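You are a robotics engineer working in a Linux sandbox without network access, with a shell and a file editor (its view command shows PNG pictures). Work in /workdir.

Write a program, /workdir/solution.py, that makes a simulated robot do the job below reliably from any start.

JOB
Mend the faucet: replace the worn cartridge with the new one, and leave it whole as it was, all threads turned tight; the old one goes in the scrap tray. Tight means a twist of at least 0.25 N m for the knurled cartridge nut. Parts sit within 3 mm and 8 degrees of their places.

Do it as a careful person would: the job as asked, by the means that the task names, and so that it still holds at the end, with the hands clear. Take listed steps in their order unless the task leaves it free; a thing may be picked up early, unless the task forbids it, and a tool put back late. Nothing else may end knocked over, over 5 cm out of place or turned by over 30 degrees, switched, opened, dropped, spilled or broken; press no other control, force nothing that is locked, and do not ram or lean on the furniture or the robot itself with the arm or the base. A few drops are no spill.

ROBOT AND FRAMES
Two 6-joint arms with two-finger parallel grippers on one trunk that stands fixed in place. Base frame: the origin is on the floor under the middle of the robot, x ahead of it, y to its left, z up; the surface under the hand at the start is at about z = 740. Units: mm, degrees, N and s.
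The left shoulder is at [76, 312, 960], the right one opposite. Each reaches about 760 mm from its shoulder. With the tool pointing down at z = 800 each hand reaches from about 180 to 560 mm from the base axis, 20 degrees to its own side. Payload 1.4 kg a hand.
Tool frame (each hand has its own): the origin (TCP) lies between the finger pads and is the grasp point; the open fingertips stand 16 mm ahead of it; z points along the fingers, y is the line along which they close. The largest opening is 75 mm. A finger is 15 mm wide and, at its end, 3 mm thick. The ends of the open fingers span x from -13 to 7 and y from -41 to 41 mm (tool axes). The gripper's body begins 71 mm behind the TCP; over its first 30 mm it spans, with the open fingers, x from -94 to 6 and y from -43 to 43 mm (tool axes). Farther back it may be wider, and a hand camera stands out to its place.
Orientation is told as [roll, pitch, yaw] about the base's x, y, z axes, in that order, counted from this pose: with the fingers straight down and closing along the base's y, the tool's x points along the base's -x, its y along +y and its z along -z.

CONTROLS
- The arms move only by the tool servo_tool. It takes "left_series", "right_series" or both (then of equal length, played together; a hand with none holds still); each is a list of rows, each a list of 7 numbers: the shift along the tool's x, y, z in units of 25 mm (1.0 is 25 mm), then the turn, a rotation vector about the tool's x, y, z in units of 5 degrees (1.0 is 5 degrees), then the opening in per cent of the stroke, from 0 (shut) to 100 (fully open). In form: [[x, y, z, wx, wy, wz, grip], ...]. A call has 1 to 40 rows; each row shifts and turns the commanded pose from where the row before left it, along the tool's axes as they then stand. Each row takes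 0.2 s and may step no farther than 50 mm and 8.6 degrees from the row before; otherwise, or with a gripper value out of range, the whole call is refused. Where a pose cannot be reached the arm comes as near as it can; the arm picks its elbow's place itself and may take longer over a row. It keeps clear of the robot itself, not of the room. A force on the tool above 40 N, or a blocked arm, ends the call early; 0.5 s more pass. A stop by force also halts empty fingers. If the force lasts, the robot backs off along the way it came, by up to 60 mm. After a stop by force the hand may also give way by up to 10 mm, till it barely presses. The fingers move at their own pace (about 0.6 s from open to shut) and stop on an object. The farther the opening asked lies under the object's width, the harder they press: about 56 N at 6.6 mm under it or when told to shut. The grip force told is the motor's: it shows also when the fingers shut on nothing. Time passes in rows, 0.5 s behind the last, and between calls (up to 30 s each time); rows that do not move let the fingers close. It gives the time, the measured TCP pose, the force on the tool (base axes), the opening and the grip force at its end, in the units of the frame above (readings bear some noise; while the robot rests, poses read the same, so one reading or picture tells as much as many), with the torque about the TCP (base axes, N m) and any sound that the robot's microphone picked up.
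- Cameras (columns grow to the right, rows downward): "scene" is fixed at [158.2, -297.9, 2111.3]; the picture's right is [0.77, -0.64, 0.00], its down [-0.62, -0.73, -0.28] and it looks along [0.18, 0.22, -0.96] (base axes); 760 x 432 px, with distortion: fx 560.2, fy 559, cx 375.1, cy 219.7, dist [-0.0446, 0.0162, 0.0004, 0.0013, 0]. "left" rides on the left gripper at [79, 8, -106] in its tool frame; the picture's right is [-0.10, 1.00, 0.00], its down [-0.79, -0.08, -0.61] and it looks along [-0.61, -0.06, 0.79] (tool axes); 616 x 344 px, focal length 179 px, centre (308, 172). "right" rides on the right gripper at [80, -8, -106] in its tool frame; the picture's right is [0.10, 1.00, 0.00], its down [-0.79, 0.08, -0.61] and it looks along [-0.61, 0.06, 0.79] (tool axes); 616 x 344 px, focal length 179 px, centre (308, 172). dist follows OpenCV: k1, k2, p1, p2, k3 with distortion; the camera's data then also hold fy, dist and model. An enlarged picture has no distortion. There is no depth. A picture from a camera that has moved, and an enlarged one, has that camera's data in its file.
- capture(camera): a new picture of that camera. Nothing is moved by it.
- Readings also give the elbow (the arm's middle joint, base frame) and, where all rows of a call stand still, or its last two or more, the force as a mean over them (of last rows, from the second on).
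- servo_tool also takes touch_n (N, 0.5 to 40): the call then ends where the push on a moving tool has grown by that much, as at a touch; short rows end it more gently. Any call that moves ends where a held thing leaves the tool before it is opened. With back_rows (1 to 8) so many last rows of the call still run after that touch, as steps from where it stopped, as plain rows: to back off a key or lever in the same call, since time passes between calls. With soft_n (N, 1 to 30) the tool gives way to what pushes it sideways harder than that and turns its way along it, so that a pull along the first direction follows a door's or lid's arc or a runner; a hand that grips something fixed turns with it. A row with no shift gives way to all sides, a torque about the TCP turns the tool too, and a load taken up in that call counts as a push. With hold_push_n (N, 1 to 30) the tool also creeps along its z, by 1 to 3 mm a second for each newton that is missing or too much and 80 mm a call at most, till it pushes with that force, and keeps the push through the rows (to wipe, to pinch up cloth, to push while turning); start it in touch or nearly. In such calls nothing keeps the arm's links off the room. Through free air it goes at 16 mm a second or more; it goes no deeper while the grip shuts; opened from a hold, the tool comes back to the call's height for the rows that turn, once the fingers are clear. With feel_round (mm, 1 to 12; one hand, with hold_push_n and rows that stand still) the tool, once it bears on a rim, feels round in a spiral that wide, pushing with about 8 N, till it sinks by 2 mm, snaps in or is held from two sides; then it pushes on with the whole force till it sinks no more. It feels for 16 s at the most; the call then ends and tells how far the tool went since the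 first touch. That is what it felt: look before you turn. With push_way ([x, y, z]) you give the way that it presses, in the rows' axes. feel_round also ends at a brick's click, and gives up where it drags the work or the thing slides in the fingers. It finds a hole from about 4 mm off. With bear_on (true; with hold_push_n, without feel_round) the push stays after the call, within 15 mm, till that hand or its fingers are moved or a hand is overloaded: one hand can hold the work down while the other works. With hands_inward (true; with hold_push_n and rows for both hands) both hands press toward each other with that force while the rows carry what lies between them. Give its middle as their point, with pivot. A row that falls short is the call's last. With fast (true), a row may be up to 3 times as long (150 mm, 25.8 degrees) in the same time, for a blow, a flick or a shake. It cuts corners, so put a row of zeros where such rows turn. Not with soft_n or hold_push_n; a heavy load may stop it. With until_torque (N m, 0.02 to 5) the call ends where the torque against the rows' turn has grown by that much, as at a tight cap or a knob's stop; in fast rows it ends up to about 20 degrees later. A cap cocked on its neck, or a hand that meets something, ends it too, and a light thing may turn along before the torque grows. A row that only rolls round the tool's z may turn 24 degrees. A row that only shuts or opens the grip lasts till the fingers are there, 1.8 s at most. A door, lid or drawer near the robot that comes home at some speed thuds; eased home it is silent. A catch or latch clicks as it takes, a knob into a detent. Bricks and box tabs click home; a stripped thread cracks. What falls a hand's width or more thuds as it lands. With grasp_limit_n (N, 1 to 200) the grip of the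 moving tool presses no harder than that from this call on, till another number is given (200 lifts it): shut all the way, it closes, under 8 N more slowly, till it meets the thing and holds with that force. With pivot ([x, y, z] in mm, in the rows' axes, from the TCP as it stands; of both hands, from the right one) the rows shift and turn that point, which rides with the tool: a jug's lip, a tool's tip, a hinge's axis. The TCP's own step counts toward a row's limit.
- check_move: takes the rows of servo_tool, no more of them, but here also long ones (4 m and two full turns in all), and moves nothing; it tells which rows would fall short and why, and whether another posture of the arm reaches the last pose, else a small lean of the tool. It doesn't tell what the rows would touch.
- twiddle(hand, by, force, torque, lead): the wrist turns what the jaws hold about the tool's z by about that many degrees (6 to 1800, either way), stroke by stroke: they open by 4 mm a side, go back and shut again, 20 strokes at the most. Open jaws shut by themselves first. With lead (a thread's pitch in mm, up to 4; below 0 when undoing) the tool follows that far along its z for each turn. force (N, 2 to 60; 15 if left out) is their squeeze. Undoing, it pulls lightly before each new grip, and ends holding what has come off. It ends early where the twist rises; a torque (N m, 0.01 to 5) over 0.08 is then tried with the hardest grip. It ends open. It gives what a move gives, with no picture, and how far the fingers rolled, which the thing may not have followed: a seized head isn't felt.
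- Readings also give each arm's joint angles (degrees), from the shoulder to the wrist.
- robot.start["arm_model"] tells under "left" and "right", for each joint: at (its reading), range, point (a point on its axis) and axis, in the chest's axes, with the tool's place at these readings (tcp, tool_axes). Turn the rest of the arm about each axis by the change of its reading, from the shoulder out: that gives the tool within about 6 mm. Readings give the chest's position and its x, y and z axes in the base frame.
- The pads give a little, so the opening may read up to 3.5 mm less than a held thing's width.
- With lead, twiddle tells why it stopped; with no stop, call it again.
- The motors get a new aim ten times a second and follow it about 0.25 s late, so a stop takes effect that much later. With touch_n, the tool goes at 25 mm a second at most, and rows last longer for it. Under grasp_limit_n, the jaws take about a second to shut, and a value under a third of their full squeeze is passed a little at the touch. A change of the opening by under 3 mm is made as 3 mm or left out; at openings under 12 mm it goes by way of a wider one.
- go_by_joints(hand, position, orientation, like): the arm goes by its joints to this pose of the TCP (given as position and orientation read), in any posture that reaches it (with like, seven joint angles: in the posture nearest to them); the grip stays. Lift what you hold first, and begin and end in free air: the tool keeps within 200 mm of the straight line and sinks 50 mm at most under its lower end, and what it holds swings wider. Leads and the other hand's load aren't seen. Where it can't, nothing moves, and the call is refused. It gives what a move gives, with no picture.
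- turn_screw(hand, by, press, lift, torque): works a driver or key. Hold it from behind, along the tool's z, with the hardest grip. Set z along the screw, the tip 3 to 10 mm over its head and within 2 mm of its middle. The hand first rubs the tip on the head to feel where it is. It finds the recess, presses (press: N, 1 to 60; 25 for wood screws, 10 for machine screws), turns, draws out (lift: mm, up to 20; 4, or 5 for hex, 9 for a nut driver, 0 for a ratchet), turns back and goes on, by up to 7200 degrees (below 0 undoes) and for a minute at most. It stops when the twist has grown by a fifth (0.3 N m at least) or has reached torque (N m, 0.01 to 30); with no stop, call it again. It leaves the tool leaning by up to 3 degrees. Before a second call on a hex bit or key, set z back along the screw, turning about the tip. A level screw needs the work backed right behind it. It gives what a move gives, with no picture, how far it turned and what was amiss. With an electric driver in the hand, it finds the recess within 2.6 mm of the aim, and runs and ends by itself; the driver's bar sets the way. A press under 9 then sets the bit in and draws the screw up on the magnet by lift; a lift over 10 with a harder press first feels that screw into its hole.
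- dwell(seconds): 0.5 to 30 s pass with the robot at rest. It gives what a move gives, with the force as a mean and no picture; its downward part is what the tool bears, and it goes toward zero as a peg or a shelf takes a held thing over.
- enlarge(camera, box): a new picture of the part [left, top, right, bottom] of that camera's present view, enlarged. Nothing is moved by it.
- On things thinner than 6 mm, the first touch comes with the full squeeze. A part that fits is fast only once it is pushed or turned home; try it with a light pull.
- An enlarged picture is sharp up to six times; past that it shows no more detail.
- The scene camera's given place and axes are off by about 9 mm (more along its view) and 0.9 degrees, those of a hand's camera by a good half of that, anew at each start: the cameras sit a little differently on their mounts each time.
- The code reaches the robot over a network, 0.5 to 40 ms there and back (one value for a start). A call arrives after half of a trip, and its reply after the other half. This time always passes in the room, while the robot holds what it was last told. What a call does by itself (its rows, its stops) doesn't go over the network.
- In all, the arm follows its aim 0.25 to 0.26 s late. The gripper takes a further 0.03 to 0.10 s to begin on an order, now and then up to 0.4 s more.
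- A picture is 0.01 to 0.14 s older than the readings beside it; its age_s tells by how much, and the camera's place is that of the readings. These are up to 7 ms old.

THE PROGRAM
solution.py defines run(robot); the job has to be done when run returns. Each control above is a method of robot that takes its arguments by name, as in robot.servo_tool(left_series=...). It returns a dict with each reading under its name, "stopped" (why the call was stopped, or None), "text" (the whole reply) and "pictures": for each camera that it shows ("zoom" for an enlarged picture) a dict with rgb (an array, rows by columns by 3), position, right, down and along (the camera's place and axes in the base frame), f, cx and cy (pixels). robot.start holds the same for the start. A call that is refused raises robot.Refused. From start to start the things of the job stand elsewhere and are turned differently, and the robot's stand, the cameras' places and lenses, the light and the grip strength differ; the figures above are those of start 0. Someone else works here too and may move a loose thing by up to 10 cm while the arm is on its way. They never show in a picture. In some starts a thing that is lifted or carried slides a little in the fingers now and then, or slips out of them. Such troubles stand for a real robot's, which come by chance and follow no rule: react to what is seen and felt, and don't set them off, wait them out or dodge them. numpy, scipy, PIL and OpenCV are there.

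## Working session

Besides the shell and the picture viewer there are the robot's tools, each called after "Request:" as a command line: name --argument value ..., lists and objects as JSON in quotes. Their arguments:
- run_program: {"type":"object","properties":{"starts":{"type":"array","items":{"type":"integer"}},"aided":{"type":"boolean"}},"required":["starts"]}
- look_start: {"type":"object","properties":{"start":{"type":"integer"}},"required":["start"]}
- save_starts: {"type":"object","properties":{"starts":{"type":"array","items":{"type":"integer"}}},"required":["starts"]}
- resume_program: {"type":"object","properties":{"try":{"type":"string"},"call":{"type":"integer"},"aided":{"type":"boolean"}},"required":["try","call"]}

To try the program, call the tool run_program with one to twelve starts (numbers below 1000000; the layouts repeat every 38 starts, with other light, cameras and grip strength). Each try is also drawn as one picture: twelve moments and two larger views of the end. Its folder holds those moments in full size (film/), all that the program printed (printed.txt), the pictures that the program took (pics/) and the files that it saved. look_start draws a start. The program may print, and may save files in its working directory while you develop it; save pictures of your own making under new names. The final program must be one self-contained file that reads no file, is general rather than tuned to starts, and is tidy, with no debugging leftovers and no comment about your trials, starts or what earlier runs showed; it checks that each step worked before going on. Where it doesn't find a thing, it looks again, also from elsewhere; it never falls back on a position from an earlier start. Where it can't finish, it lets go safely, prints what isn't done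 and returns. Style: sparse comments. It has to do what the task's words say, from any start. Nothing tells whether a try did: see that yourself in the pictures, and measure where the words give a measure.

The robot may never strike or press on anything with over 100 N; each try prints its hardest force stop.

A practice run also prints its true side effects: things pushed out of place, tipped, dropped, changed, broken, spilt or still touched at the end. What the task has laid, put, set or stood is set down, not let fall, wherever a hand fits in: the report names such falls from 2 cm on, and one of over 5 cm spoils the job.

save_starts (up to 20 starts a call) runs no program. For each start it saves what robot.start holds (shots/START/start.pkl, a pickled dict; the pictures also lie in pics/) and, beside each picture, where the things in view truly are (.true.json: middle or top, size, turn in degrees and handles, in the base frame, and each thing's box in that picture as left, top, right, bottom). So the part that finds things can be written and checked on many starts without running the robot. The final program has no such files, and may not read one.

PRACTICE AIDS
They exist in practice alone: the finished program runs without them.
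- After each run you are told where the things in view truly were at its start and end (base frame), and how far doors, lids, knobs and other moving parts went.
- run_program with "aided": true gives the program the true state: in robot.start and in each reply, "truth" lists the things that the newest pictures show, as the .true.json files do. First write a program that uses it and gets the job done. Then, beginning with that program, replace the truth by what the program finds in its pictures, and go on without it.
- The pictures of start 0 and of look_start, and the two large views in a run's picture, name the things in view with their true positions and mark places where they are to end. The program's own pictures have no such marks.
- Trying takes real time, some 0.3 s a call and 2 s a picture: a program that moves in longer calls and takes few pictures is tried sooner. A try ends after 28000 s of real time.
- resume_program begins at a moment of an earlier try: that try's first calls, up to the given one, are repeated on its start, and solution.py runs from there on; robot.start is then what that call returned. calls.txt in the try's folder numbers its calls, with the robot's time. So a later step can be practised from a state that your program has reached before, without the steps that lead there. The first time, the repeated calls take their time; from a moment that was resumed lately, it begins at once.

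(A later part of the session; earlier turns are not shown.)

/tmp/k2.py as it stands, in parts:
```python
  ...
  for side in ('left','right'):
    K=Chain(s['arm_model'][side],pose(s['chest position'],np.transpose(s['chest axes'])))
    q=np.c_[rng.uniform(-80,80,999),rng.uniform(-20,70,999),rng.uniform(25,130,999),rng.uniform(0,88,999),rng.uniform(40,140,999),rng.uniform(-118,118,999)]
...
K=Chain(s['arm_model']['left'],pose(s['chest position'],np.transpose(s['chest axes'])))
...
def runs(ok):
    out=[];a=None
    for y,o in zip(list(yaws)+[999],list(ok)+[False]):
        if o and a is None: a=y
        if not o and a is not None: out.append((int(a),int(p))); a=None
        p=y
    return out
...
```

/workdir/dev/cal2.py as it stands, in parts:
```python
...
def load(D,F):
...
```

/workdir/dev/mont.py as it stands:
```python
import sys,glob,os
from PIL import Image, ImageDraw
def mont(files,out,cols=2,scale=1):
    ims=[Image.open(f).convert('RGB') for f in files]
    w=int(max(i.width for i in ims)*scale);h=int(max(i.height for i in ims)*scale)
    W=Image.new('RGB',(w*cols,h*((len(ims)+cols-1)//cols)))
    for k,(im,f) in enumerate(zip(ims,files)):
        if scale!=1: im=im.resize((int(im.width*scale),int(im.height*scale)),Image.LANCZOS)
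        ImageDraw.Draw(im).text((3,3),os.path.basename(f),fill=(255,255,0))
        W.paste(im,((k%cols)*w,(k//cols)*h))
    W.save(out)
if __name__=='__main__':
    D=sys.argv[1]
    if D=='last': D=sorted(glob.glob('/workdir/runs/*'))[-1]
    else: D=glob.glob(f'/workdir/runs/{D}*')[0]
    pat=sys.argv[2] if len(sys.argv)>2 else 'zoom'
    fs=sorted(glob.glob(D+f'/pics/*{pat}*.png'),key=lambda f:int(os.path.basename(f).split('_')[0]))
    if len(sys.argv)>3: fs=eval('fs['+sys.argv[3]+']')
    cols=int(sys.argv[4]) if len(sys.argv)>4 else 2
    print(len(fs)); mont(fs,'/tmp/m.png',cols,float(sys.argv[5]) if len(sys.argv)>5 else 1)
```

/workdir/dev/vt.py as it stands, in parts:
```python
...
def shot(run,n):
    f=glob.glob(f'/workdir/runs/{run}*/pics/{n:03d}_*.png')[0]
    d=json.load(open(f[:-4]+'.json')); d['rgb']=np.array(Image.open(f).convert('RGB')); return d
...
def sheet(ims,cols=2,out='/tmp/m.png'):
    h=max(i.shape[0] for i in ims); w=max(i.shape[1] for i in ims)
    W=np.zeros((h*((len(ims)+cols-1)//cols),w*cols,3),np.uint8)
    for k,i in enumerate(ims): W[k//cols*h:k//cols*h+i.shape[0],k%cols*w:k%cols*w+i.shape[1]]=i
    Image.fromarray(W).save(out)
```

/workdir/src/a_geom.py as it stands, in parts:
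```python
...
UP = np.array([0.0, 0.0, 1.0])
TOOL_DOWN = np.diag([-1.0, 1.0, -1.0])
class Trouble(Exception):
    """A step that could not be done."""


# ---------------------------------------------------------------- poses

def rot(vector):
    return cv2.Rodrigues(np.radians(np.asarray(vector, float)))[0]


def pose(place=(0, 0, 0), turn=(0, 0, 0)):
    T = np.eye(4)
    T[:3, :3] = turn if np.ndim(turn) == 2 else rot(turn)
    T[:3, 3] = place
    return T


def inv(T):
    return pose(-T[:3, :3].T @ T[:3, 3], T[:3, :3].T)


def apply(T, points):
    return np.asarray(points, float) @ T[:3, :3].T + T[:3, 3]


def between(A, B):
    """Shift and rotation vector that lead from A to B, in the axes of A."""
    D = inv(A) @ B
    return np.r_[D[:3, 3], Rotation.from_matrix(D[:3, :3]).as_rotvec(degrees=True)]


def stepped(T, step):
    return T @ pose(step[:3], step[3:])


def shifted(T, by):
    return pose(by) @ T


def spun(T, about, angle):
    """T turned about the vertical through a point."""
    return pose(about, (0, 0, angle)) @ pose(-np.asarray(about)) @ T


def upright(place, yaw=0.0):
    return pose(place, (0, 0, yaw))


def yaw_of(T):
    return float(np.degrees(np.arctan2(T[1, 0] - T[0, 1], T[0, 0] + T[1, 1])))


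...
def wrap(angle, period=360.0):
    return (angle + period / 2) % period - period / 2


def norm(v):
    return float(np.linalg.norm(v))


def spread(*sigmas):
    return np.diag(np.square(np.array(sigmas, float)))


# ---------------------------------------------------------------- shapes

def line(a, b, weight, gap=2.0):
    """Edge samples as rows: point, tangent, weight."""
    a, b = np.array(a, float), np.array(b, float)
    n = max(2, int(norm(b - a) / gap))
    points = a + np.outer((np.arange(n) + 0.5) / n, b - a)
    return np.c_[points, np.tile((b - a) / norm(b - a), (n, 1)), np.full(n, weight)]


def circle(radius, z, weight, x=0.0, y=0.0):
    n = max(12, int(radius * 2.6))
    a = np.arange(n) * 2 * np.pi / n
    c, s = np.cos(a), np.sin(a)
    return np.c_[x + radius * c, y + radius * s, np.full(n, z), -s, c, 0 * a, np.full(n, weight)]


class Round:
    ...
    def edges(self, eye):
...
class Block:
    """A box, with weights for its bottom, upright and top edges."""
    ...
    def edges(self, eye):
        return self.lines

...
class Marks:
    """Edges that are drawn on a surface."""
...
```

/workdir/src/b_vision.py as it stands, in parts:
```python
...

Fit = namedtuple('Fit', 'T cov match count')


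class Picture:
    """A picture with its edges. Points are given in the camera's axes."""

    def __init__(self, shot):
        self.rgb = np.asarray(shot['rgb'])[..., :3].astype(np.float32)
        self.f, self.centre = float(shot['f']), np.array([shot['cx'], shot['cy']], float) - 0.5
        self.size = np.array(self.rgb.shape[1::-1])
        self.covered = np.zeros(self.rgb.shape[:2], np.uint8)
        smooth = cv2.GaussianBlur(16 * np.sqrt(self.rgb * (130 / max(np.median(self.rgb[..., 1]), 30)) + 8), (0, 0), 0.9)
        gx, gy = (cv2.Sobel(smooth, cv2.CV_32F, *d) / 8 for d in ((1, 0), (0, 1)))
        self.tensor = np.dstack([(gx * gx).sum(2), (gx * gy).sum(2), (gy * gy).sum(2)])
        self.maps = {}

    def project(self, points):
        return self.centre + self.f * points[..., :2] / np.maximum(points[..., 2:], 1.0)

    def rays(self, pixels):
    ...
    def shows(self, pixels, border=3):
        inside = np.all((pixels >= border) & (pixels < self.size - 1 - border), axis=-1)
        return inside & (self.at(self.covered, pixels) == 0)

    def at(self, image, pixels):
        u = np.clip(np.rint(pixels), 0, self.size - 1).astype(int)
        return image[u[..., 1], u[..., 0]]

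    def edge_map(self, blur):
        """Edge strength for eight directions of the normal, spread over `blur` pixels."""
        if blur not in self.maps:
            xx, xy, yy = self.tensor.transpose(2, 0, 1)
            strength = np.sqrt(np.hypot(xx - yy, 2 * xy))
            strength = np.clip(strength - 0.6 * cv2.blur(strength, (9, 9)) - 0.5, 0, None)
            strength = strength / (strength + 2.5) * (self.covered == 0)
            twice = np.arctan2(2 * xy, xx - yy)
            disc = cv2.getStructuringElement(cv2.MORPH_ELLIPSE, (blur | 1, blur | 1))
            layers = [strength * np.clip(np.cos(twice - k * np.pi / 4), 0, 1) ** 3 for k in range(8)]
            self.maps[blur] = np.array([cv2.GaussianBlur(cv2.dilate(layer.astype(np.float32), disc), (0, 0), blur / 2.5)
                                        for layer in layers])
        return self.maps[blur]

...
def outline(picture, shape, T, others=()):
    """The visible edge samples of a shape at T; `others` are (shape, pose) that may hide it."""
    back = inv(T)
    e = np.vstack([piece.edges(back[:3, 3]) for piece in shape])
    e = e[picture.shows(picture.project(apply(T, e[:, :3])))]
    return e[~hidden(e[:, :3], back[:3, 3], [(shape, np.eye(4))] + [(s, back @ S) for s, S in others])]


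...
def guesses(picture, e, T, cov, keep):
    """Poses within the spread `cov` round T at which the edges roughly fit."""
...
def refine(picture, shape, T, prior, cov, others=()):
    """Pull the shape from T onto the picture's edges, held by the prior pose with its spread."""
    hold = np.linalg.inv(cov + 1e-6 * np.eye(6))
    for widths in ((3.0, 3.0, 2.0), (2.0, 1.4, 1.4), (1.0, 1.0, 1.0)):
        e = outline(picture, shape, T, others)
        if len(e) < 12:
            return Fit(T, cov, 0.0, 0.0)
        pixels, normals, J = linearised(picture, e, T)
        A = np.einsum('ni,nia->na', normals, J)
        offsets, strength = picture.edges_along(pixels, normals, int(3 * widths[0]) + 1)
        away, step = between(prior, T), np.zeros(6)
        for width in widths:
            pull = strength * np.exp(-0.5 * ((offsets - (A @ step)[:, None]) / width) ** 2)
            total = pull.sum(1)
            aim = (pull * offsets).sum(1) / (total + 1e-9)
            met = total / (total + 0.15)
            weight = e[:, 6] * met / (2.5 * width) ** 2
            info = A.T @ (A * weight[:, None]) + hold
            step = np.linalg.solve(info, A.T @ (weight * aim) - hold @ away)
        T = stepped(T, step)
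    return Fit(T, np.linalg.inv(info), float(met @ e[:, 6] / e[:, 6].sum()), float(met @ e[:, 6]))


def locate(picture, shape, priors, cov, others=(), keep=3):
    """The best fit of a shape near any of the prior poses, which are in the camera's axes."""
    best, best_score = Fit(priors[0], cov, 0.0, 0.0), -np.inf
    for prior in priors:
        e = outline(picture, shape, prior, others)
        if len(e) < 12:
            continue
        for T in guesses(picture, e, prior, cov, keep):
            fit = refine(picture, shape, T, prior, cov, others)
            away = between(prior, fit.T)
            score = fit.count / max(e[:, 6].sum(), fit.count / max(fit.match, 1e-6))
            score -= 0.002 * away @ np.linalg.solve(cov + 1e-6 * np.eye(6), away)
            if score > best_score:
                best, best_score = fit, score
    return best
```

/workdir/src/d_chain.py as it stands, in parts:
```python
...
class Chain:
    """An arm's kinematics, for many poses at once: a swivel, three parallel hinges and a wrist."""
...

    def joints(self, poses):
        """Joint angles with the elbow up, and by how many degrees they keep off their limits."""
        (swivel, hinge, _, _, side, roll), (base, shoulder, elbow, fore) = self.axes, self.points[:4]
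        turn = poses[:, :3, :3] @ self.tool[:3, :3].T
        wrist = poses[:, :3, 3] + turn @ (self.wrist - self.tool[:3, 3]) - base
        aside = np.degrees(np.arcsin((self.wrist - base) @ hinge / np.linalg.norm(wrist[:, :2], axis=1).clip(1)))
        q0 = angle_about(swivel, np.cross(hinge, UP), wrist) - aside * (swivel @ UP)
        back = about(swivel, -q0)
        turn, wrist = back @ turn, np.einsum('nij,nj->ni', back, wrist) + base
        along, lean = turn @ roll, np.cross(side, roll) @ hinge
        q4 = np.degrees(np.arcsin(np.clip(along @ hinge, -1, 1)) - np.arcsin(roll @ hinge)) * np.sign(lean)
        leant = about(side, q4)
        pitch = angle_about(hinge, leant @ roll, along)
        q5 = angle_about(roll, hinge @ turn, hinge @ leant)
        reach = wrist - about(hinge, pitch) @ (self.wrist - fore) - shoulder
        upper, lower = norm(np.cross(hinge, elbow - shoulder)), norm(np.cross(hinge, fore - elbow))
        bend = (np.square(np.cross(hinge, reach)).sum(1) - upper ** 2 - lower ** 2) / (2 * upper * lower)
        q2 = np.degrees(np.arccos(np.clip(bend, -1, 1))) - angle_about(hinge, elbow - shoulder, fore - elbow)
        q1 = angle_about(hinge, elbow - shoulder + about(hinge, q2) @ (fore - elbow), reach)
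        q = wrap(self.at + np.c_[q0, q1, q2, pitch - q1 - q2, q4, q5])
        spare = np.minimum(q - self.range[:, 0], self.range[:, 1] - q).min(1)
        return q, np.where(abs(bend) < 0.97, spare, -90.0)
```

```bash
cd /workdir; python3 -c "
import sys; sys.path.insert(0,'dev')
from mont import mont
mont([f'shots/{n}/pics/000_scene.png' for n in range(20)],'/tmp/m.png',4,0.5)
import pickle,numpy as np
for n in range(20):
    s=pickle.load(open(f'shots/{n}/start.pkl','rb')); p=s['pictures']['scene']; print(n,p['position'].round(),round(p['f']),np.round(s['left_position']),np.round(s['right_position']))
"
```

```text
0 [ 158. -298. 2111.] 560 [ 246.  483. 1014.] [ 263.  -70. 1017.]
1 [ 215.   -0. 1812.] 458 [ 230.  351. 1014.] [ 396. -303.  888.]
2 [ 254. -134. 1739.] 405 [ 300.  300. 1015.] [ 398. -304.  885.]
3 [ 247.  -75. 1732.] 560 [ 333.  278. 1016.] [ 272.  -40. 1016.]
4 [ 237. -118. 1683.] 560 [ 281.  182. 1015.] [ 256.  -97. 1015.]
5 [ 296.  -78. 1756.] 503 [ 282.  278. 1014.] [ 397. -301.  885.]
6 [ 148.   47. 1708.] 560 [ 306.  351. 1016.] [ 398. -304.  885.]
7 [ 271. -139. 1712.] 447 [ 294.  263. 1015.] [ 276.  -29. 1015.]
8 [ 136. -107. 1776.] 517 [ 220.  502. 1015.] [ 393. -300.  885.]
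9 [ 196.  -74. 1791.] 492 [ 311.  245. 1015.] [ 397. -303.  885.]
10 [ 237. -130. 1721.] 508 [ 280.  180. 1015.] [ 260.  -80. 1015.]
11 [ 261.  -67. 1721.] 560 [ 308.  248. 1013.] [ 398. -301.  885.]
12 [ 277. -108. 1704.] 466 [ 301.  254. 1015.] [ 398. -297.  885.]
13 [ 153.  427. 2142.] 560 [ 252.  473. 1014.] [ 255.  -97. 1015.]
14 [ 232. -133. 1708.] 486 [ 323.  228. 1016.] [ 272.  -35. 1015.]
15 [ -76. -249. 1603.] 560 [ 298.  334. 1015.] [ 394. -302.  885.]
16 [-148. -884. 2042.] 560 [ 298.  346. 1016.] [ 397. -304.  885.]
17 [ 189.  452. 2081.] 560 [ 268.  290. 1014.] [ 397. -297.  885.]
18 [  72.  -82. 2119.] 560 [ 264.  344. 1014.] [ 394. -304.  885.]
19 [ 179.  370. 1818.] 558 [ 215.  507. 1014.] [ 268.  -46. 1017.]
```

View /tmp/m.png

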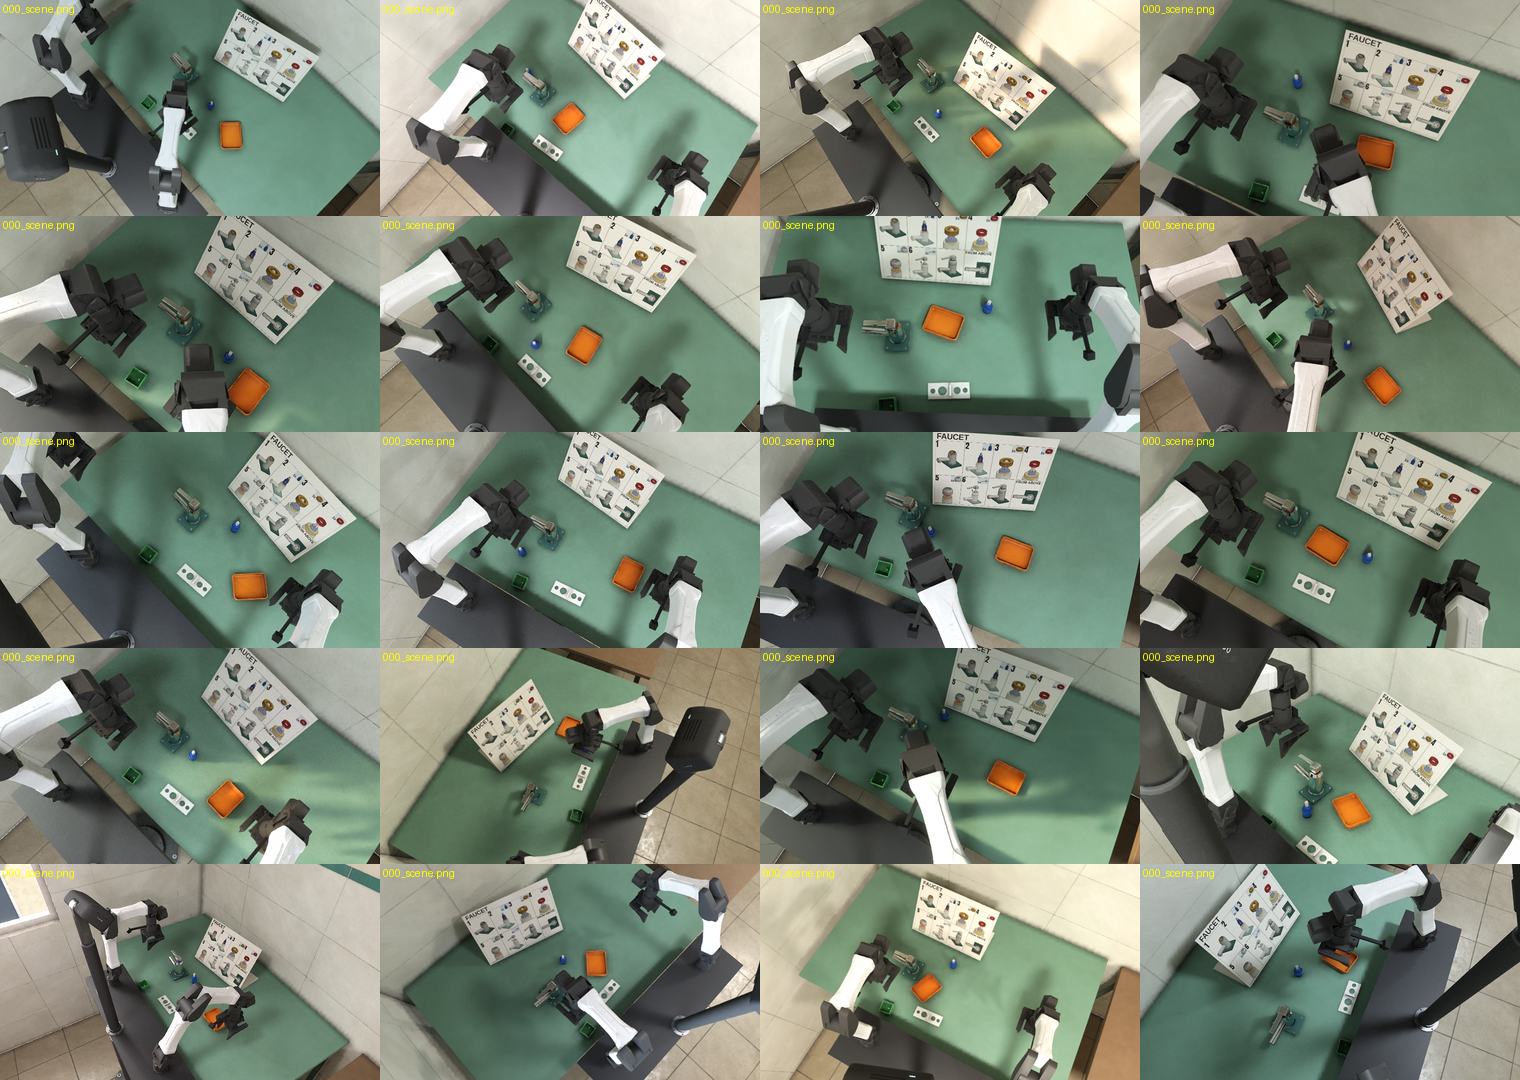

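```bash
cd /workdir; cat > /tmp/c1.py <<'E'
import sys; sys.path.insert(0,'/workdir/dev')
from vt import *
import matplotlib; matplotlib.use('Agg')
E
python3 /tmp/c1.py 2>&1 | tail -1; cat > /tmp/c1.py <<'E'
import sys; sys.path.insert(0,'/workdir/dev')
from vt import *
def chroma(rgb):
    l=np.log(cv2.GaussianBlur(rgb.astype(np.float32),(0,0),0.8)+10)
    return np.dstack([l[...,1]-(l[...,0]+l[...,2])/2,l[...,0]-l[...,2]])
def proj(p,P):
    v=np.asarray(P,float)-p['position']; z=v@p['along']
    return np.stack([p['cx']+p['f']*(v@p['right'])/z,p['cy']+p['f']*(v@p['down'])/z],-1)
rows=[]
for n in range(20):
    s=pickle.load(open(f'shots/{n}/start.pkl','rb')); p=s['pictures']['scene']; c=chroma(p['rgb'])
    g=np.mgrid[250:650:10,-400:450:10,740:741].reshape(3,-1).T; u=proj(p,g).astype(int); ok=(u>=0).all(1)&(u<[760,432]).all(1); v=c[u[ok,1],u[ok,0]]
    ref=np.median(v,0); ref=np.median(v[np.linalg.norm(v-ref,axis=1)<0.15],0)
    out=f'{n:2d} {ref}'
    for t in json.load(open(f'shots/{n}/pics/000_scene.true.json'))['things']:
        if 'box' in t and t['name'] in('new cartridge','scrap tray','cup cover','bleach cup'):
            a,b,e,f=t['box']; w=(c[b:f,a:e]-ref).reshape(-1,2); d=np.linalg.norm(w,axis=1); out+=f" {t['name'][:5]} {np.median(w[d>np.percentile(d,60)],0)}"
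    print(out)
    d=c-ref
    rows.append(np.clip(np.dstack([128+d[...,1]*250,128+d[...,0]*500,128-d[...,1]*250]),0,255).astype(np.uint8)[::2,::2])
sheet(rows,4)
E
python3 /tmp/c1.py
```

```text
ModuleNotFoundError: No module named 'matplotlib'
 0 [ 0.22 -0.16] new c [-0.23 -0.94] cup c [-0.19  0.15] bleac [ 0.37 -0.05] scrap [0.05 1.8 ]
 1 [ 0.17 -0.09] new c [-0.16 -0.29] bleac [0.25 0.12] cup c [-0.16  0.15] scrap [0.02 1.78]
 2 [0.21 0.  ] new c [-0.19 -1.09] bleac [ 0.38 -0.09] scrap [0.02 1.84] cup c [-0.18  0.08]
 3 [ 0.22 -0.07] new c [-0.21 -1.16] cup c [-0.2   0.13] bleac [0.31 0.01] scrap [-0.06  1.81]
 4 [ 0.22 -0.1 ] new c [-0.25 -0.9 ] bleac [ 0.37 -0.04] scrap [-0.03  1.89]
 5 [ 0.21 -0.07] new c [-0.23 -0.93] bleac [0.27 0.08] scrap [0.02 1.79] cup c [-0.17  0.11]
 6 [ 0.23 -0.14] new c [-0.2 -1.1] bleac [0.27 0.09] cup c [-0.18  0.15] scrap [0.04 1.82]
 7 [0.19 0.01] new c [-0.24 -0.96] bleac [ 0.41 -0.04] scrap [0.01 1.87]
 8 [ 0.21 -0.15] new c [-0.2 -1.1] scrap [0.02 1.83] cup c [-0.19  0.15] bleac [ 0.35 -0.  ]
 9 [ 0.2  -0.13] new c [-0.23 -1.  ] scrap [-0.05  1.78] bleac [0.3  0.01] cup c [-0.18  0.13]
10 [ 0.2  -0.13] new c [-0.24 -0.93] bleac [ 0.36 -0.04] scrap [0.   1.79]
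11 [ 0.22 -0.06] new c [-0.24 -1.03] bleac [ 0.35 -0.01] cup c [-0.19  0.11] scrap [0.01 1.85]
12 [ 0.2  -0.11] new c [-0.2  -0.99] scrap [0.02 1.87] bleac [ 0.34 -0.04] cup c [-0.18  0.09]
13 [ 0.23 -0.01] new c [-0.29 -0.83] cup c [-0.19  0.1 ] bleac [0.28 0.01] scrap [-0.08  1.57]
14 [ 0.24 -0.1 ] new c [-0.24 -1.01] bleac [0.36 0.  ] scrap [0.03 2.  ]
15 [ 0.23 -0.08] new c [-0.2  -1.16] bleac [0.28 0.07] cup c [-0.19  0.14] scrap [0.07 1.86]
16 [ 0.18 -0.07] new c [-0.2 -1.1] scrap [-0.06  1.73] bleac [ 0.41 -0.06] cup c [-0.17  0.13]
17 [ 0.19 -0.13] new c [-0.23 -1.  ] bleac [0.25 0.  ] cup c [-0.18  0.14] scrap [-0.02  1.81]
18 [0.21 0.03] new c [-0.19 -1.07] bleac [ 0.37 -0.02] scrap [0.01 1.78] cup c [-0.17  0.11]
19 [ 0.21 -0.19] new c [-0.22 -0.98] cup c [-0.18  0.16] scrap [-0.14  1.51] bleac [0.21 0.15]
```

View /tmp/m.png

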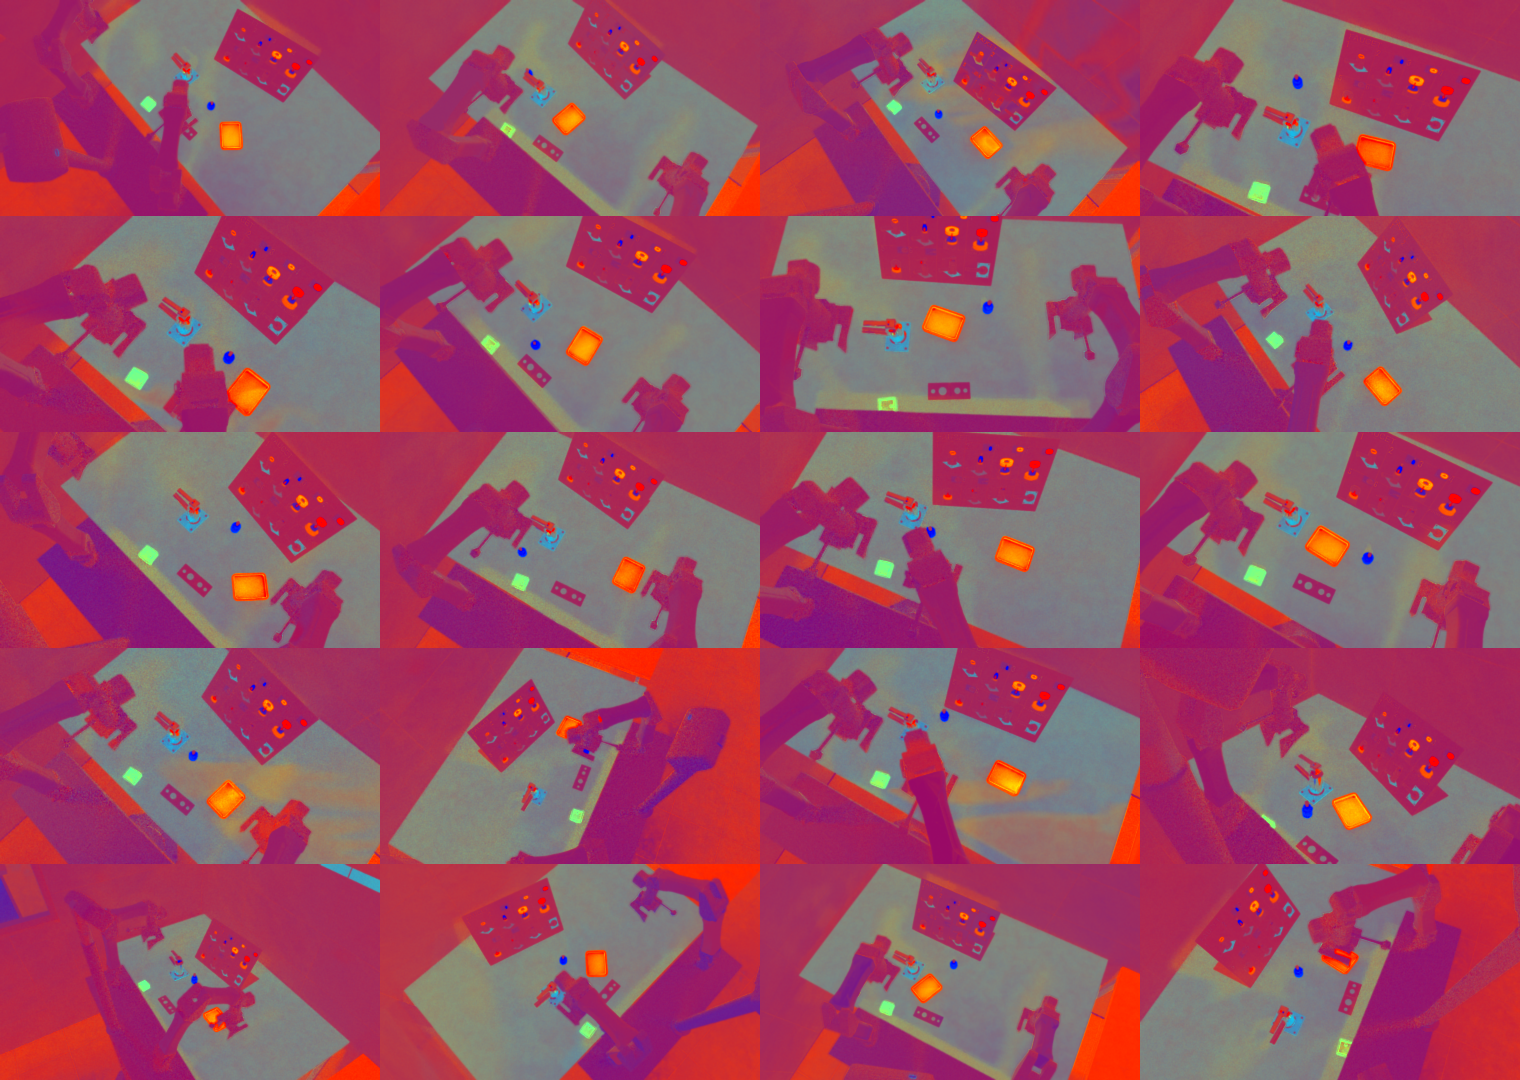

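```bash
cd /workdir; cat > /tmp/c2.py <<'E'
import sys; sys.path.insert(0,'/workdir/dev')
from vt import *
def chroma(rgb):
    l=np.log(cv2.GaussianBlur(rgb.astype(np.float32),(0,0),0.8)+10)
    return np.dstack([l[...,1]-(l[...,0]+l[...,2])/2,l[...,0]-l[...,2]])
for n in (314,316,318,320,330,352,357,348,340):
    c=chroma(shot('015',n)['rgb']).reshape(-1,2)[::7]; ref=np.median(c,0); d=((c-ref)*[2,1]).astype(np.float32)
    d=d[np.linalg.norm(d,axis=1)>0.15]
    _,l,cen=cv2.kmeans(d,6,None,(3,50,1e-3),3,cv2.KMEANS_PP_CENTERS)
    print(n,ref,[(tuple(np.round(cen[k]/[2,1],2).tolist()),int((l==k).sum())) for k in np.argsort(cen[:,1])])
E
python3 /tmp/c2.py; grep -h -i "left the\|stopped\|short" runs/0*/printed.txt | sed 's/.*\] w //' | cut -c1-220 | sort | uniq | head -20; head -5 runs/025_start5/calls.txt | cut -c1-250
```

```text
314 [0.19 0.02] [((0.04, -0.25), 3560), ((-0.14, 0.17), 5051), ((-0.07, 0.75), 1295), ((-0.55, 1.08), 458), ((0.08, 1.11), 385), ((0.25, 1.48), 486)]
316 [0.19 0.01] [((0.05, -0.27), 2914), ((-0.15, 0.14), 4384), ((-0.13, 0.32), 1080), ((-0.06, 0.77), 979), ((0.13, 1.17), 526), ((0.29, 1.55), 622)]
318 [0.16 0.02] [((0.06, -0.15), 2606), ((-0.11, 0.17), 4739), ((-0.39, 0.71), 320), ((-0.04, 0.75), 1446), ((-0.52, 1.2), 177), ((0.21, 1.37), 545)]
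320 [0.18 0.01] [((0.14, -0.41), 798), ((0.04, -0.24), 2100), ((-0.14, 0.16), 3364), ((-0.09, 0.41), 877), ((-0.03, 0.81), 1216), ((0.21, 1.38), 779)]
330 [ 0.17 -0.01] [((-0.13, -1.18), 1703), ((-0.17, -0.97), 1422), ((-0.15, -0.62), 383), ((0.07, -0.21), 1168), ((-0.13, 0.12), 1422), ((0.01, 1.45), 438)]
352 [0.19 0.  ] [((-0.12, 0.12), 3224), ((-0.24, 0.51), 178), ((-0.4, 0.85), 262), ((-0.51, 1.08), 400), ((-0.59, 1.26), 567), ((-0.7, 1.57), 1082)]
357 [0.2  0.04] [((0.07, -0.21), 197), ((-0.11, 0.1), 2022), ((-0.04, 0.25), 1262), ((0.11, 0.65), 675), ((0.16, 1.13), 482), ((0.25, 1.58), 4622)]
348 [ 0.19 -0.01] [((0.08, -0.1), 613), ((0.13, -0.04), 293), ((-0.14, 0.12), 1592), ((-0.09, 0.12), 1010), ((-0.18, 0.16), 914), ((-0.15, 0.26), 342)]
340 [0.17 0.01] [((-0.22, -0.98), 69), ((0.22, -0.18), 149), ((0.09, 0.0), 476), ((-0.09, 0.1), 1675), ((-0.15, 0.14), 3999), ((-0.61, 1.32), 78)]
      ['the left tool went since the first touch: [0.9, -0.5, -16.0]', 'stopped in row 10 (left hand): it sank and bears again, or is held from two sides; the commanded pose is now the measured one']
      ['the left tool went since the first touch: [1.3, -0.1, -7.0]', 'stopped in row 10 (left hand): it sank and bears again, or is held from two sides; the commanded pose is now the measured one']
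    661.1 [426.0, 265.0, 874.0] 862.0 179.0 1 [426.4 226.2 882.2] -0.5 stopped in row 10 (left hand): it sank and bears again, or is held from two sides; the commanded pose is now the measured one
    673.7 [426.0, 265.0, 883.0] 871.0 179.0 1 [426.2 226.2 891.2] 0.2 stopped in row 10 (left hand): it sank and bears again, or is held from two sides; the commanded pose is now the measured one
   TXT ["stopped in row 17 (left hand): the force on the tool changed by as much as was asked; the commanded pose now lies on the row's line, as far along as the tool got"]
   TXT ['fingers rolled: -3.0', 'strokes: 3', 'stopped: the arm has no room for the strokes']
  turn 828.0 123.0 [458.1 229.6 846.3] 7.2 6.0 [-0.1  0.1 -0.1] -0.02 0.0 stopped in row 1 (left hand): the held thing left the tool; the commanded pose is now the measured one []
0.0 42.7 stopped in row 17 (left hand): the force on the tool changed by as much as was asked; the commanded pose now lies on the row's line, as far along as the tool got
1.2406201362609863 dict_keys(['stopped', 'text', 'time_s', 'left_position', 'left_orientation', 'left_wrist_force', 'left_torque', 'left_grip_width', 'left_gripper_force', 'left_joint angles', 'left_elbow', 'right_positi
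29.4 55.9 stopped in row 16 (left hand): the force on the tool changed by as much as was asked; the commanded pose now lies on the row's line, as far along as the tool got
3.42 times; it has an f, cx and cy of its own dict_keys(['stopped', 'text', '3.42 times; it has an f, cx and cy of its own', 'truth', 'pictures']) {'position': array([ 356.8,  212.6, 1083.2]), 'right': array([ 0.1,  1. ,
31.3 55.8 stopped in row 15 (left hand): the force on the tool changed by as much as was asked; the commanded pose now lies on the row's line, as far along as the tool got
52.4 56.0 stopped in row 15 (left hand): the force on the tool changed by as much as was asked; the commanded pose now lies on the row's line, as far along as the tool got
dict_keys(['stopped', 'text', 'time_s', 'left_position', 'left_orientation', 'left_wrist_force', 'left_torque', 'left_grip_width', 'left_gripper_force', 'left_joint angles', 'left_elbow', 'right_position', 'right_orienta
taken dict_keys(['stopped', 'text', 'taken', 'truth', 'pictures'])
{'stopped': None, 'text': 'every row is in reach', 'every row is in reach': '', 'truth': [{'name': 'new cartridge', 'centre': [315.0, 111.0, 778.0], 'size': [35.0, 38.0, 76.0], 'yaw': 149.0, 'tilt': 0, 'foot_top_z': [740
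{'stopped': None, 'text': 'left hand would fall short: row 1 (row 1: joint 4 at its end (1 is at the shoulder); short by 133.0 mm and 0.0 degrees; no clear posture reaches the last pose from here; it does with the tool t
{'stopped': None, 'text': 'time_s: 0.0\nleft_position: [245.6, 483.2, 1013.5]\nleft_orientation: [0.8, 0.0, 0.1]\nleft_wrist_force: [0.5, 0.2, -1.1]\nleft_torque: [-0.01, 0.02, 0.01]\nleft_grip_width: 75.0\nleft_gripper_
1 3.8 s servo_tool
2 5.9 s servo_tool
3 7.8 s servo_tool
4 9.2 s servo_tool
5 13.4 s servo_tool
```

```bash
cd /workdir; python3 - <<'E'
s=open('src/a_geom.py').read()
s=s.replace('''    """A step that could not be done."""

''','''    """A step that could not be done."""


class Dropped(Trouble):
    """The held part has left the fingers."""

''')
s=s.replace('''def spread(*sigmas):
    return np.diag(np.square(np.array(sigmas, float)))
''','''def spread(*sigmas):
    return np.diag(np.square(np.array(sigmas, float)))


def jacobian(pose_at, count):
    """How a pose moves, in its own axes, with each of the numbers it depends on."""
    base = pose_at(np.zeros(count))
    return np.transpose([between(base, pose_at(e * 0.01)) for e in np.eye(count)]) * 100


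def eased(length):
    """Fractions of a way, for steps of at most 1 that begin and end gently."""
    count = max(1, int(np.ceil(1.57 * length)))
    return (1 - np.cos(np.pi * np.arange(1, count + 1) / count)) / 2


def tool_at(place, yaw, tilt=0.0):
    """The tool pointing down, turned about the vertical and leant about the line the fingers close on."""
    return upright(place, yaw) @ pose(turn=TOOL_DOWN @ rot((0, tilt, 0)))
''')
s=s.replace('''def spun(T, about, angle):
    """T turned about the vertical through a point."""
    return pose(about, (0, 0, angle)) @ pose(-np.asarray(about)) @ T
''','''def raised(T, by):
    return shifted(T, UP * by)


def spun(T, point, angle):
    """T turned about the vertical through a point."""
    return upright(point, angle) @ pose(-np.asarray(point)) @ T
''')
open('src/a_geom.py','w').write(s)

s=open('src/b_vision.py').read()
s=s.replace("Fit = namedtuple('Fit', 'T cov match count')","Fit = namedtuple('Fit', 'T cov match count score', defaults=(0.0, 0.0, -1.0))")
s=s.replace("return Fit(T, cov, 0.0, 0.0)","return Fit(T, cov)")
i=s.index('def locate(')
s=s[:i]+'''def locate(picture, shape, prior, cov, others=(), keep=3):
    """The best fit of a shape near the prior pose, which is in the camera's axes."""
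    best, e = Fit(prior, cov), outline(picture, shape, prior, others)
    for T in guesses(picture, e, prior, cov, keep) if len(e) >= 12 else ():
        fit = refine(picture, shape, T, prior, cov, others)
        away = between(prior, fit.T)
        score = min(fit.match, fit.count / e[:, 6].sum()) - 0.002 * away @ np.linalg.solve(cov + 1e-6 * np.eye(6), away)
        if score > best.score:
            best = fit._replace(score=score)
    return best
'''
s=s.replace('''class Picture:
    """A picture with its edges. Points are given in the camera's axes."""

    def __init__(self, shot):
        self.rgb =''','''# Greenness and warmth, as differences from the table's.
PALETTE = [
    ('table', 0, 0), ('table', 0.01, -0.09), ('table', 0, 0.2), ('teal', 0.06, -0.27), ('teal', 0.13, -0.45),
    ('grey', -0.16, 0.12), ('grey', -0.2, -0.15), ('green', 0.3, 0), ('blue', -0.18, -0.9), ('red', -0.55, 1.2),
    ('brown', -0.06, 0.75), ('yellow', 0.2, 1.3), ('yellow', 0, 1.6)]


def camera_pose(shot):
    return pose(shot['position'], Rotation.from_matrix(np.transpose([shot['right'], shot['down'], shot['along']])).as_matrix())


class Picture:
    """A picture with its edges and colours. Points are given in the camera's axes."""

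    def __init__(self, shot):
        self.rgb =''')
s=s.replace('''        self.maps = {}

''','''        self.maps = {}
        r, g, b = np.log(cv2.GaussianBlur(self.rgb, (0, 0), 0.8) + 10).transpose(2, 0, 1)
        self.hues, self.table_hue = np.dstack([g - (r + b) / 2, r - b]), np.zeros(2)

''')
s=s.replace('''    def edge_map(self''','''    def colours(self, points):
        """The name of the colour seen at each point; empty where the picture doesn't show it."""
        pixels = self.project(points)
        hues = self.at(self.hues, pixels) - self.table_hue
        gaps = [4 * (hues[..., 0] - green) ** 2 + (hues[..., 1] - warm) ** 2 for _, green, warm in PALETTE]
        names = np.array([name for name, _, _ in PALETTE])[np.argmin(gaps, axis=0)]
        return np.where(self.shows(pixels, 1) & (points[..., 2] > 1), names, '')

    def cover(self, corners):
        cv2.fillConvexPoly(self.covered, cv2.convexHull(np.rint(self.project(corners).clip(-9999, 9999)).astype(np.int32)), 1)

    def edge_map(self''')
open('src/b_vision.py','w').write(s)
E
cat > src/e_arm.py <<'E'


def finger_edges(width):
    found = []
    for s in (-1, 1):
        y = s * (width / 2 + np.array([0, 0.6, 1.6, 1.8, 3.4, 7.5, 22.2]))
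        found += [line((5.62, y[4], 13), (5.86, y[5], -10.84), 1, 1), line((5.86, y[5], -10.84), (5.96, y[6], -46), 1, 1.5),
                  line((4, y[0], 16.81), (-7, y[0], 15.58), 1, 1), line((-10, y[0] - 0.3 * s, 11.14), (-45, y[3], -27.28), 1, 1.5),
                  line((6.29, y[1], 15.52), (6.29, y[2], 15.52), 3, 0.3)]
    return [Marks(*found)]


def hand_points(width):
    """Points on the fingers, the gripper's body, the wrist and the camera, in the tool's axes."""
    found = [Block((-94, -43, -101), (6, 43, -71), (1, 1, 0), 16).lines, Block((-100, -55, -200), (15, 55, -101), (1, 0, 1), 25).lines,
             Block((15, -20, -125), (100, 20, -88), (0, 0, 1), 14).lines, *[line((x, -43, -71), (x, 43, -71), 1, 16) for x in (-70, -45, -20)]]
    points = [samples[:, :3] for samples in found]
    for z, back, thick in (16, -7, 3), (8, -13, 4.5), (-3, -23, 6.5), (-14, -33, 9), (-27, -45, 14), (-42, -58, 21), (-56, -71, 28):
        points += [np.array([(7, 0, z), (7, thick, z), (back / 2, thick / 2, z), (back, 1, z)]) * (1, s, 1) + (0, s * width / 2, 0)
                   for s in (-1, 1)]
    return np.vstack(points)


class Arm:
    """An arm with soft joints. It learns their friction, and how far they truly lie from their readings."""

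    def __init__(self, robot, side):
        start = robot.start
        self.robot, self.side, self.lens = robot, side, start['pictures'][side]
        self.chain = Chain(start['arm_model'][side], pose(start['chest position'], np.transpose(start['chest axes'])))
        self.home = tool_at((265, 440 if side == 'left' else -440, 1015), 0)
        # How far the command has to lead each joint, going down and going up.
        self.play = np.array([[-0.22, -0.85, -0.55, -0.35, -0.35, -0.3], [0.22, 0.57, 0.55, 0.35, 0.35, 0.3]])
        # Lasting errors of the six joints, then those that change with the posture.
        self.errors, self.doubt = np.zeros(12), spread(*[1.6] * 6, *[0.3] * 6)
        self.held, self.grasp, self.grip, self.joints = None, None, 100.0, self.chain.at
        self.read(start)
        self.lose_track()
        self.camera = inv(self.reading) @ camera_pose(self.lens)

    def read(self, reply):
        name = self.side + '_'
        turn = Rotation.from_euler('xyz', reply[name + 'orientation'], degrees=True).as_matrix()
        self.reading = pose(reply[name + 'position'], turn @ TOOL_DOWN)
        self.width, self.torque, self.elbow = reply[name + 'grip_width'], reply[name + 'torque'], reply[name + 'elbow']
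        self.stopped, self.text = reply['stopped'], reply['text']
        before, self.joints = self.joints, self.chain.joints(self.reading[None])[0][0]
        keep = np.repeat([1, np.exp(-abs(self.joints - before).sum() / 100)], 6)
        self.errors = self.errors * keep
        self.doubt = self.doubt * np.outer(keep, keep) + np.diag((1 - keep ** 2) * 0.3 ** 2)

    def lose_track(self):
        self.command, self.aim, self.lead, self.tracked = self.reading, self.joints, np.zeros(6), False

    def true(self, joints):
        return self.chain.poses(np.atleast_2d(joints) + self.errors[:6] + self.errors[6:])

    def solve(self, tools):
        """The joint readings at which the tool truly has these poses, and their distance from the limits."""
        return self.chain.joints(np.reshape(tools, (-1, 4, 4)), self.errors[:6] + self.errors[6:])

    @property
    def tool(self):
        return self.true(self.joints)[0]

    @property
    def aimed(self):
        return self.true(self.aim)[0]

    @property
    def eye(self):
        return self.tool @ self.camera

    def sway(self, T):
        """How a thing at T seems to move with each error of the joints."""
        J = jacobian(lambda e: inv(self.true(self.joints + e)[0]) @ T, 6)
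        return np.c_[J, J]

    def learn(self, sway, cov, step, cov_after):
        """Take in a sighting that moved a pose by `step` and narrowed its spread from `cov` to `cov_after`."""
        gain = self.doubt @ sway.T @ np.linalg.inv(cov)
        self.errors = self.errors + gain @ step
        self.doubt = self.doubt - gain @ (cov - cov_after) @ gain.T

    def send(self, rows, **options):
        self.read(self.robot.servo_tool(**{self.side + '_series': [[*map(float, row), self.grip] for row in rows]}, **options))
        if self.stopped:
            self.lose_track()
        if self.held and self.grip == 0 and (self.width < self.held.width - 5 or 'left the tool' in (self.stopped or '')):
            part, self.held = self.held, None
            part.stand(self.tool[:2, 3], yaw_of(self.tool @ self.grasp), rough=True)
            raise Dropped(f'the {part.name} slipped out of the fingers')

    def follow(self, path, free=True, **options):
        """Lead the joints through `path`, a row each. A free move also shows how much they lag."""
        for first in range(0, len(path), 40):
            start, commands = self.joints, []
            for before, joints in zip([start, *path[first:]], path[first:first + 40]):
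                way = joints - before
                self.lead = np.where(abs(way) > 0.02, np.where(way > 0, self.play[1], self.play[0]), self.lead)
                commands.append(joints + self.lead)
            poses = [self.command, *self.chain.poses(np.array(commands))]
            self.command, self.aim = poses[-1], joints
            self.send([between(a, b) / (25, 25, 25, 5, 5, 5) for a, b in zip(poses, poses[1:])], **options)
            if self.stopped:
                return
        if free:
            lag = np.clip(self.aim - self.joints, -0.5, 0.5) * (abs(self.joints - start) > 0.15)
            self.play += 0.3 * lag * (self.play == self.lead)

    def trace(self, tools, **options):
        path, spare = self.solve(tools)
        if spare.min() < 0:
            raise Trouble('the arm cannot reach that far')
        self.follow(path, **options)

    def move(self, T, step=15.0, **options):
        """Go straight to T, by at most `step` a row."""
        start = self.aimed
        way = between(start, T)
        self.trace([stepped(start, way * s) for s in eased(max(norm(way[:3]) / step, norm(way[3:]) / 5))], **options)

    def turn(self, point, angle, rise=0.0, **options):
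        """Turn about the vertical through a point, after a step up or down."""
        start = raised(self.aimed, rise)
        self.trace([start, *[spun(start, point, angle * s) for s in eased(abs(angle) / 7)]], free=False, **options)

    def relax(self):
        """Stay where the hand is, and press on nothing."""
        self.aim, self.lead = self.joints, self.play.mean(0)
        before, self.command = self.command, self.chain.poses((self.aim + self.lead)[None])[0]
        way = between(before, self.command)
        steps = [before, *[stepped(before, way * s) for s in eased(max(norm(way[:3]) / 25, norm(way[3:]) / 6))]]
        self.send([between(a, b) / (25, 25, 25, 5, 5, 5) for a, b in zip(steps, steps[1:])])

    def fingers(self, width):
        self.grip = min(100.0, width / 0.75)
        self.send(np.zeros((2, 6)))

    def jump(self, reading):
        """Go to a pose by the robot's own means, after which the command is known again."""
        angles = Rotation.from_matrix(reading[:3, :3] @ TOOL_DOWN).as_euler('xyz', degrees=True)
        self.read(self.robot.go_by_joints(hand=self.side, position=reading[:3, 3].tolist(), orientation=angles.tolist(),
                                          like=np.insert(self.joints, 2, 0).tolist()))
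        self.lose_track()
        if not self.stopped:
            self.command, self.tracked = reading, True
            self.lead = self.chain.joints(reading[None])[0][0] - self.joints

    def picture(self, points, most=5.0):
        """An enlarged picture that just holds these points of the room."""
        size = np.array(self.lens['rgb'].shape[1::-1], float)
        seen = apply(inv(self.eye), points)
        pixels = np.clip(self.lens['f'] * seen[:, :2] / seen[:, 2:].clip(10) + (self.lens['cx'], self.lens['cy']), 0, size)
        half = size / 2 * np.clip((np.ptp(pixels, axis=0) / size).max(), 1 / most, 1)
        middle = np.clip((pixels.min(0) + pixels.max(0)) / 2, half, size - half)
        return Picture(self.robot.enlarge(camera=self.side, box=[*map(float, middle - half), *map(float, middle + half)])['pictures']['zoom'])

    def find_camera(self):
        """Tell from a picture of the fingers how the camera sits on the hand."""
        picture = self.picture(apply(self.tool, [(6, -62, -25), (6, 62, -25), (0, 0, 30)]))
        fit = locate(picture, finger_edges(self.width), inv(self.camera), spread(5, 5, 5, 0.35, 0.35, 0.35))
        if fit.match > 0.55:
            self.camera = inv(fit.T)
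        return fit.match > 0.55

    def cover_fingers(self, picture):
        back = inv(self.camera)
        for s in (-1, 1):
            for corners in ([(7, 3.5, 17), (6.5, 8.5, -10.5), (-33, 0, -10.5), (-8, -1, 16), (6, -1, 17.5)],
                            [(6.5, 8.5, -10.5), (6.5, 28, -56), (6.5, 28, -75), (-85, 2, -71), (-33, 0, -10.5)]):
                picture.cover(apply(back, (np.array(corners) + (0, self.width / 2, 0)) * (1, s, 1)))
        picture.cover(apply(back, [(6.5, y, z) for y in (-70, 70) for z in (-60, -150)]))
E
python3 - <<'E'
s=open('/workdir/src/d_chain.py').read()
s=s.replace('''    def joints(self, poses):
        """Joint angles with the elbow up, and by how many degrees they keep off their limits."""''','''    def joints(self, poses, errors=0.0):
        """Joint angles with the elbow up, less their errors, and by how many degrees they keep off their limits."""''')
s=s.replace('''q = wrap(self.at + np.c_[q0, q1, q2, pitch - q1 - q2, q4, q5])''','''q = wrap(self.at + np.c_[q0, q1, q2, pitch - q1 - q2, q4, q5] - errors)''')
s=s.replace('''        return q, np.where(abs(bend) < 0.97, spare, -90.0)''','''        return q, np.minimum(spare, (0.985 - abs(bend)) * 200)''')
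open('/workdir/src/d_chain.py','w').write(s)
E
cat >> /tmp/k2.py <<'E'
print('====')
for xy in ((645,97),(650,248),(540,-92),(700,97)):
    for z in (795,840,885):
        print(xy,z,[(t,runs(K.joints(np.array([tool_at((*xy,z),y,t) for y in yaws]))[1]>3)) for t in (-10,-20,-30,-40,-50,-60)])
E
python3 /tmp/k2.py | sed -n '/====/,$p'
```

```text
====
(645, 97) 795 [(-10, []), (-20, []), (-30, []), (-40, [(-60, 20)]), (-50, [(-70, 30)]), (-60, [(-75, 40)])]
(645, 97) 840 [(-10, []), (-20, []), (-30, []), (-40, [(-55, 15)]), (-50, [(-70, 30)]), (-60, [(-75, 35)])]
(645, 97) 885 [(-10, []), (-20, []), (-30, []), (-40, [(-45, 5)]), (-50, [(-65, 25)]), (-60, [(-75, 35)])]
(650, 248) 795 [(-10, []), (-20, []), (-30, [(-40, 30)]), (-40, [(-60, 50)]), (-50, [(-65, 55)]), (-60, [(-70, 60)])]
(650, 248) 840 [(-10, []), (-20, []), (-30, [(-30, 20)]), (-40, [(-55, 45)]), (-50, [(-65, 55)]), (-60, [(-70, 60)])]
(650, 248) 885 [(-10, []), (-20, []), (-30, []), (-40, [(-50, 40)]), (-50, [(-60, 50)]), (-60, [(-65, 55)])]
(540, -92) 795 [(-10, []), (-20, []), (-30, []), (-40, [(-80, 0)]), (-50, [(-90, 10)]), (-60, [(-95, 20)])]
(540, -92) 840 [(-10, []), (-20, []), (-30, []), (-40, [(-75, -5)]), (-50, [(-90, 10)]), (-60, [(-95, 15)])]
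(540, -92) 885 [(-10, []), (-20, []), (-30, []), (-40, [(-65, -15)]), (-50, [(-85, 5)]), (-60, [(-95, 15)])]
(700, 97) 795 [(-10, []), (-20, []), (-30, []), (-40, []), (-50, [(-40, 5)]), (-60, [(-55, 20)])]
(700, 97) 840 [(-10, []), (-20, []), (-30, []), (-40, []), (-50, [(-40, 5)]), (-60, [(-55, 20)])]
(700, 97) 885 [(-10, []), (-20, []), (-30, []), (-40, []), (-50, [(-30, -5)]), (-60, [(-55, 20)])]
```

```bash
cd /workdir; python3 - <<'E'
import sys; sys.path.insert(0,'dev')
from vt import *
ims=[]
for n in range(20):
    for side in ('left','right'):
        for t in json.load(open(f'shots/{n}/pics/000_{side}.true.json'))['things']:
            if t['name']=='scrap tray' and 'box' in t:
                a,b,c,d=t['box']
                if c-a>55:
                    im=np.array(Image.open(f'shots/{n}/pics/000_{side}.png').convert('RGB'))[max(b-8,0):d+8,max(a-8,0):c+8]
                    ims.append(cv2.resize(im,None,fx=4,fy=4,interpolation=cv2.INTER_CUBIC))
print(len(ims)); sheet(ims[:6],3)
E
```

```text
33
```

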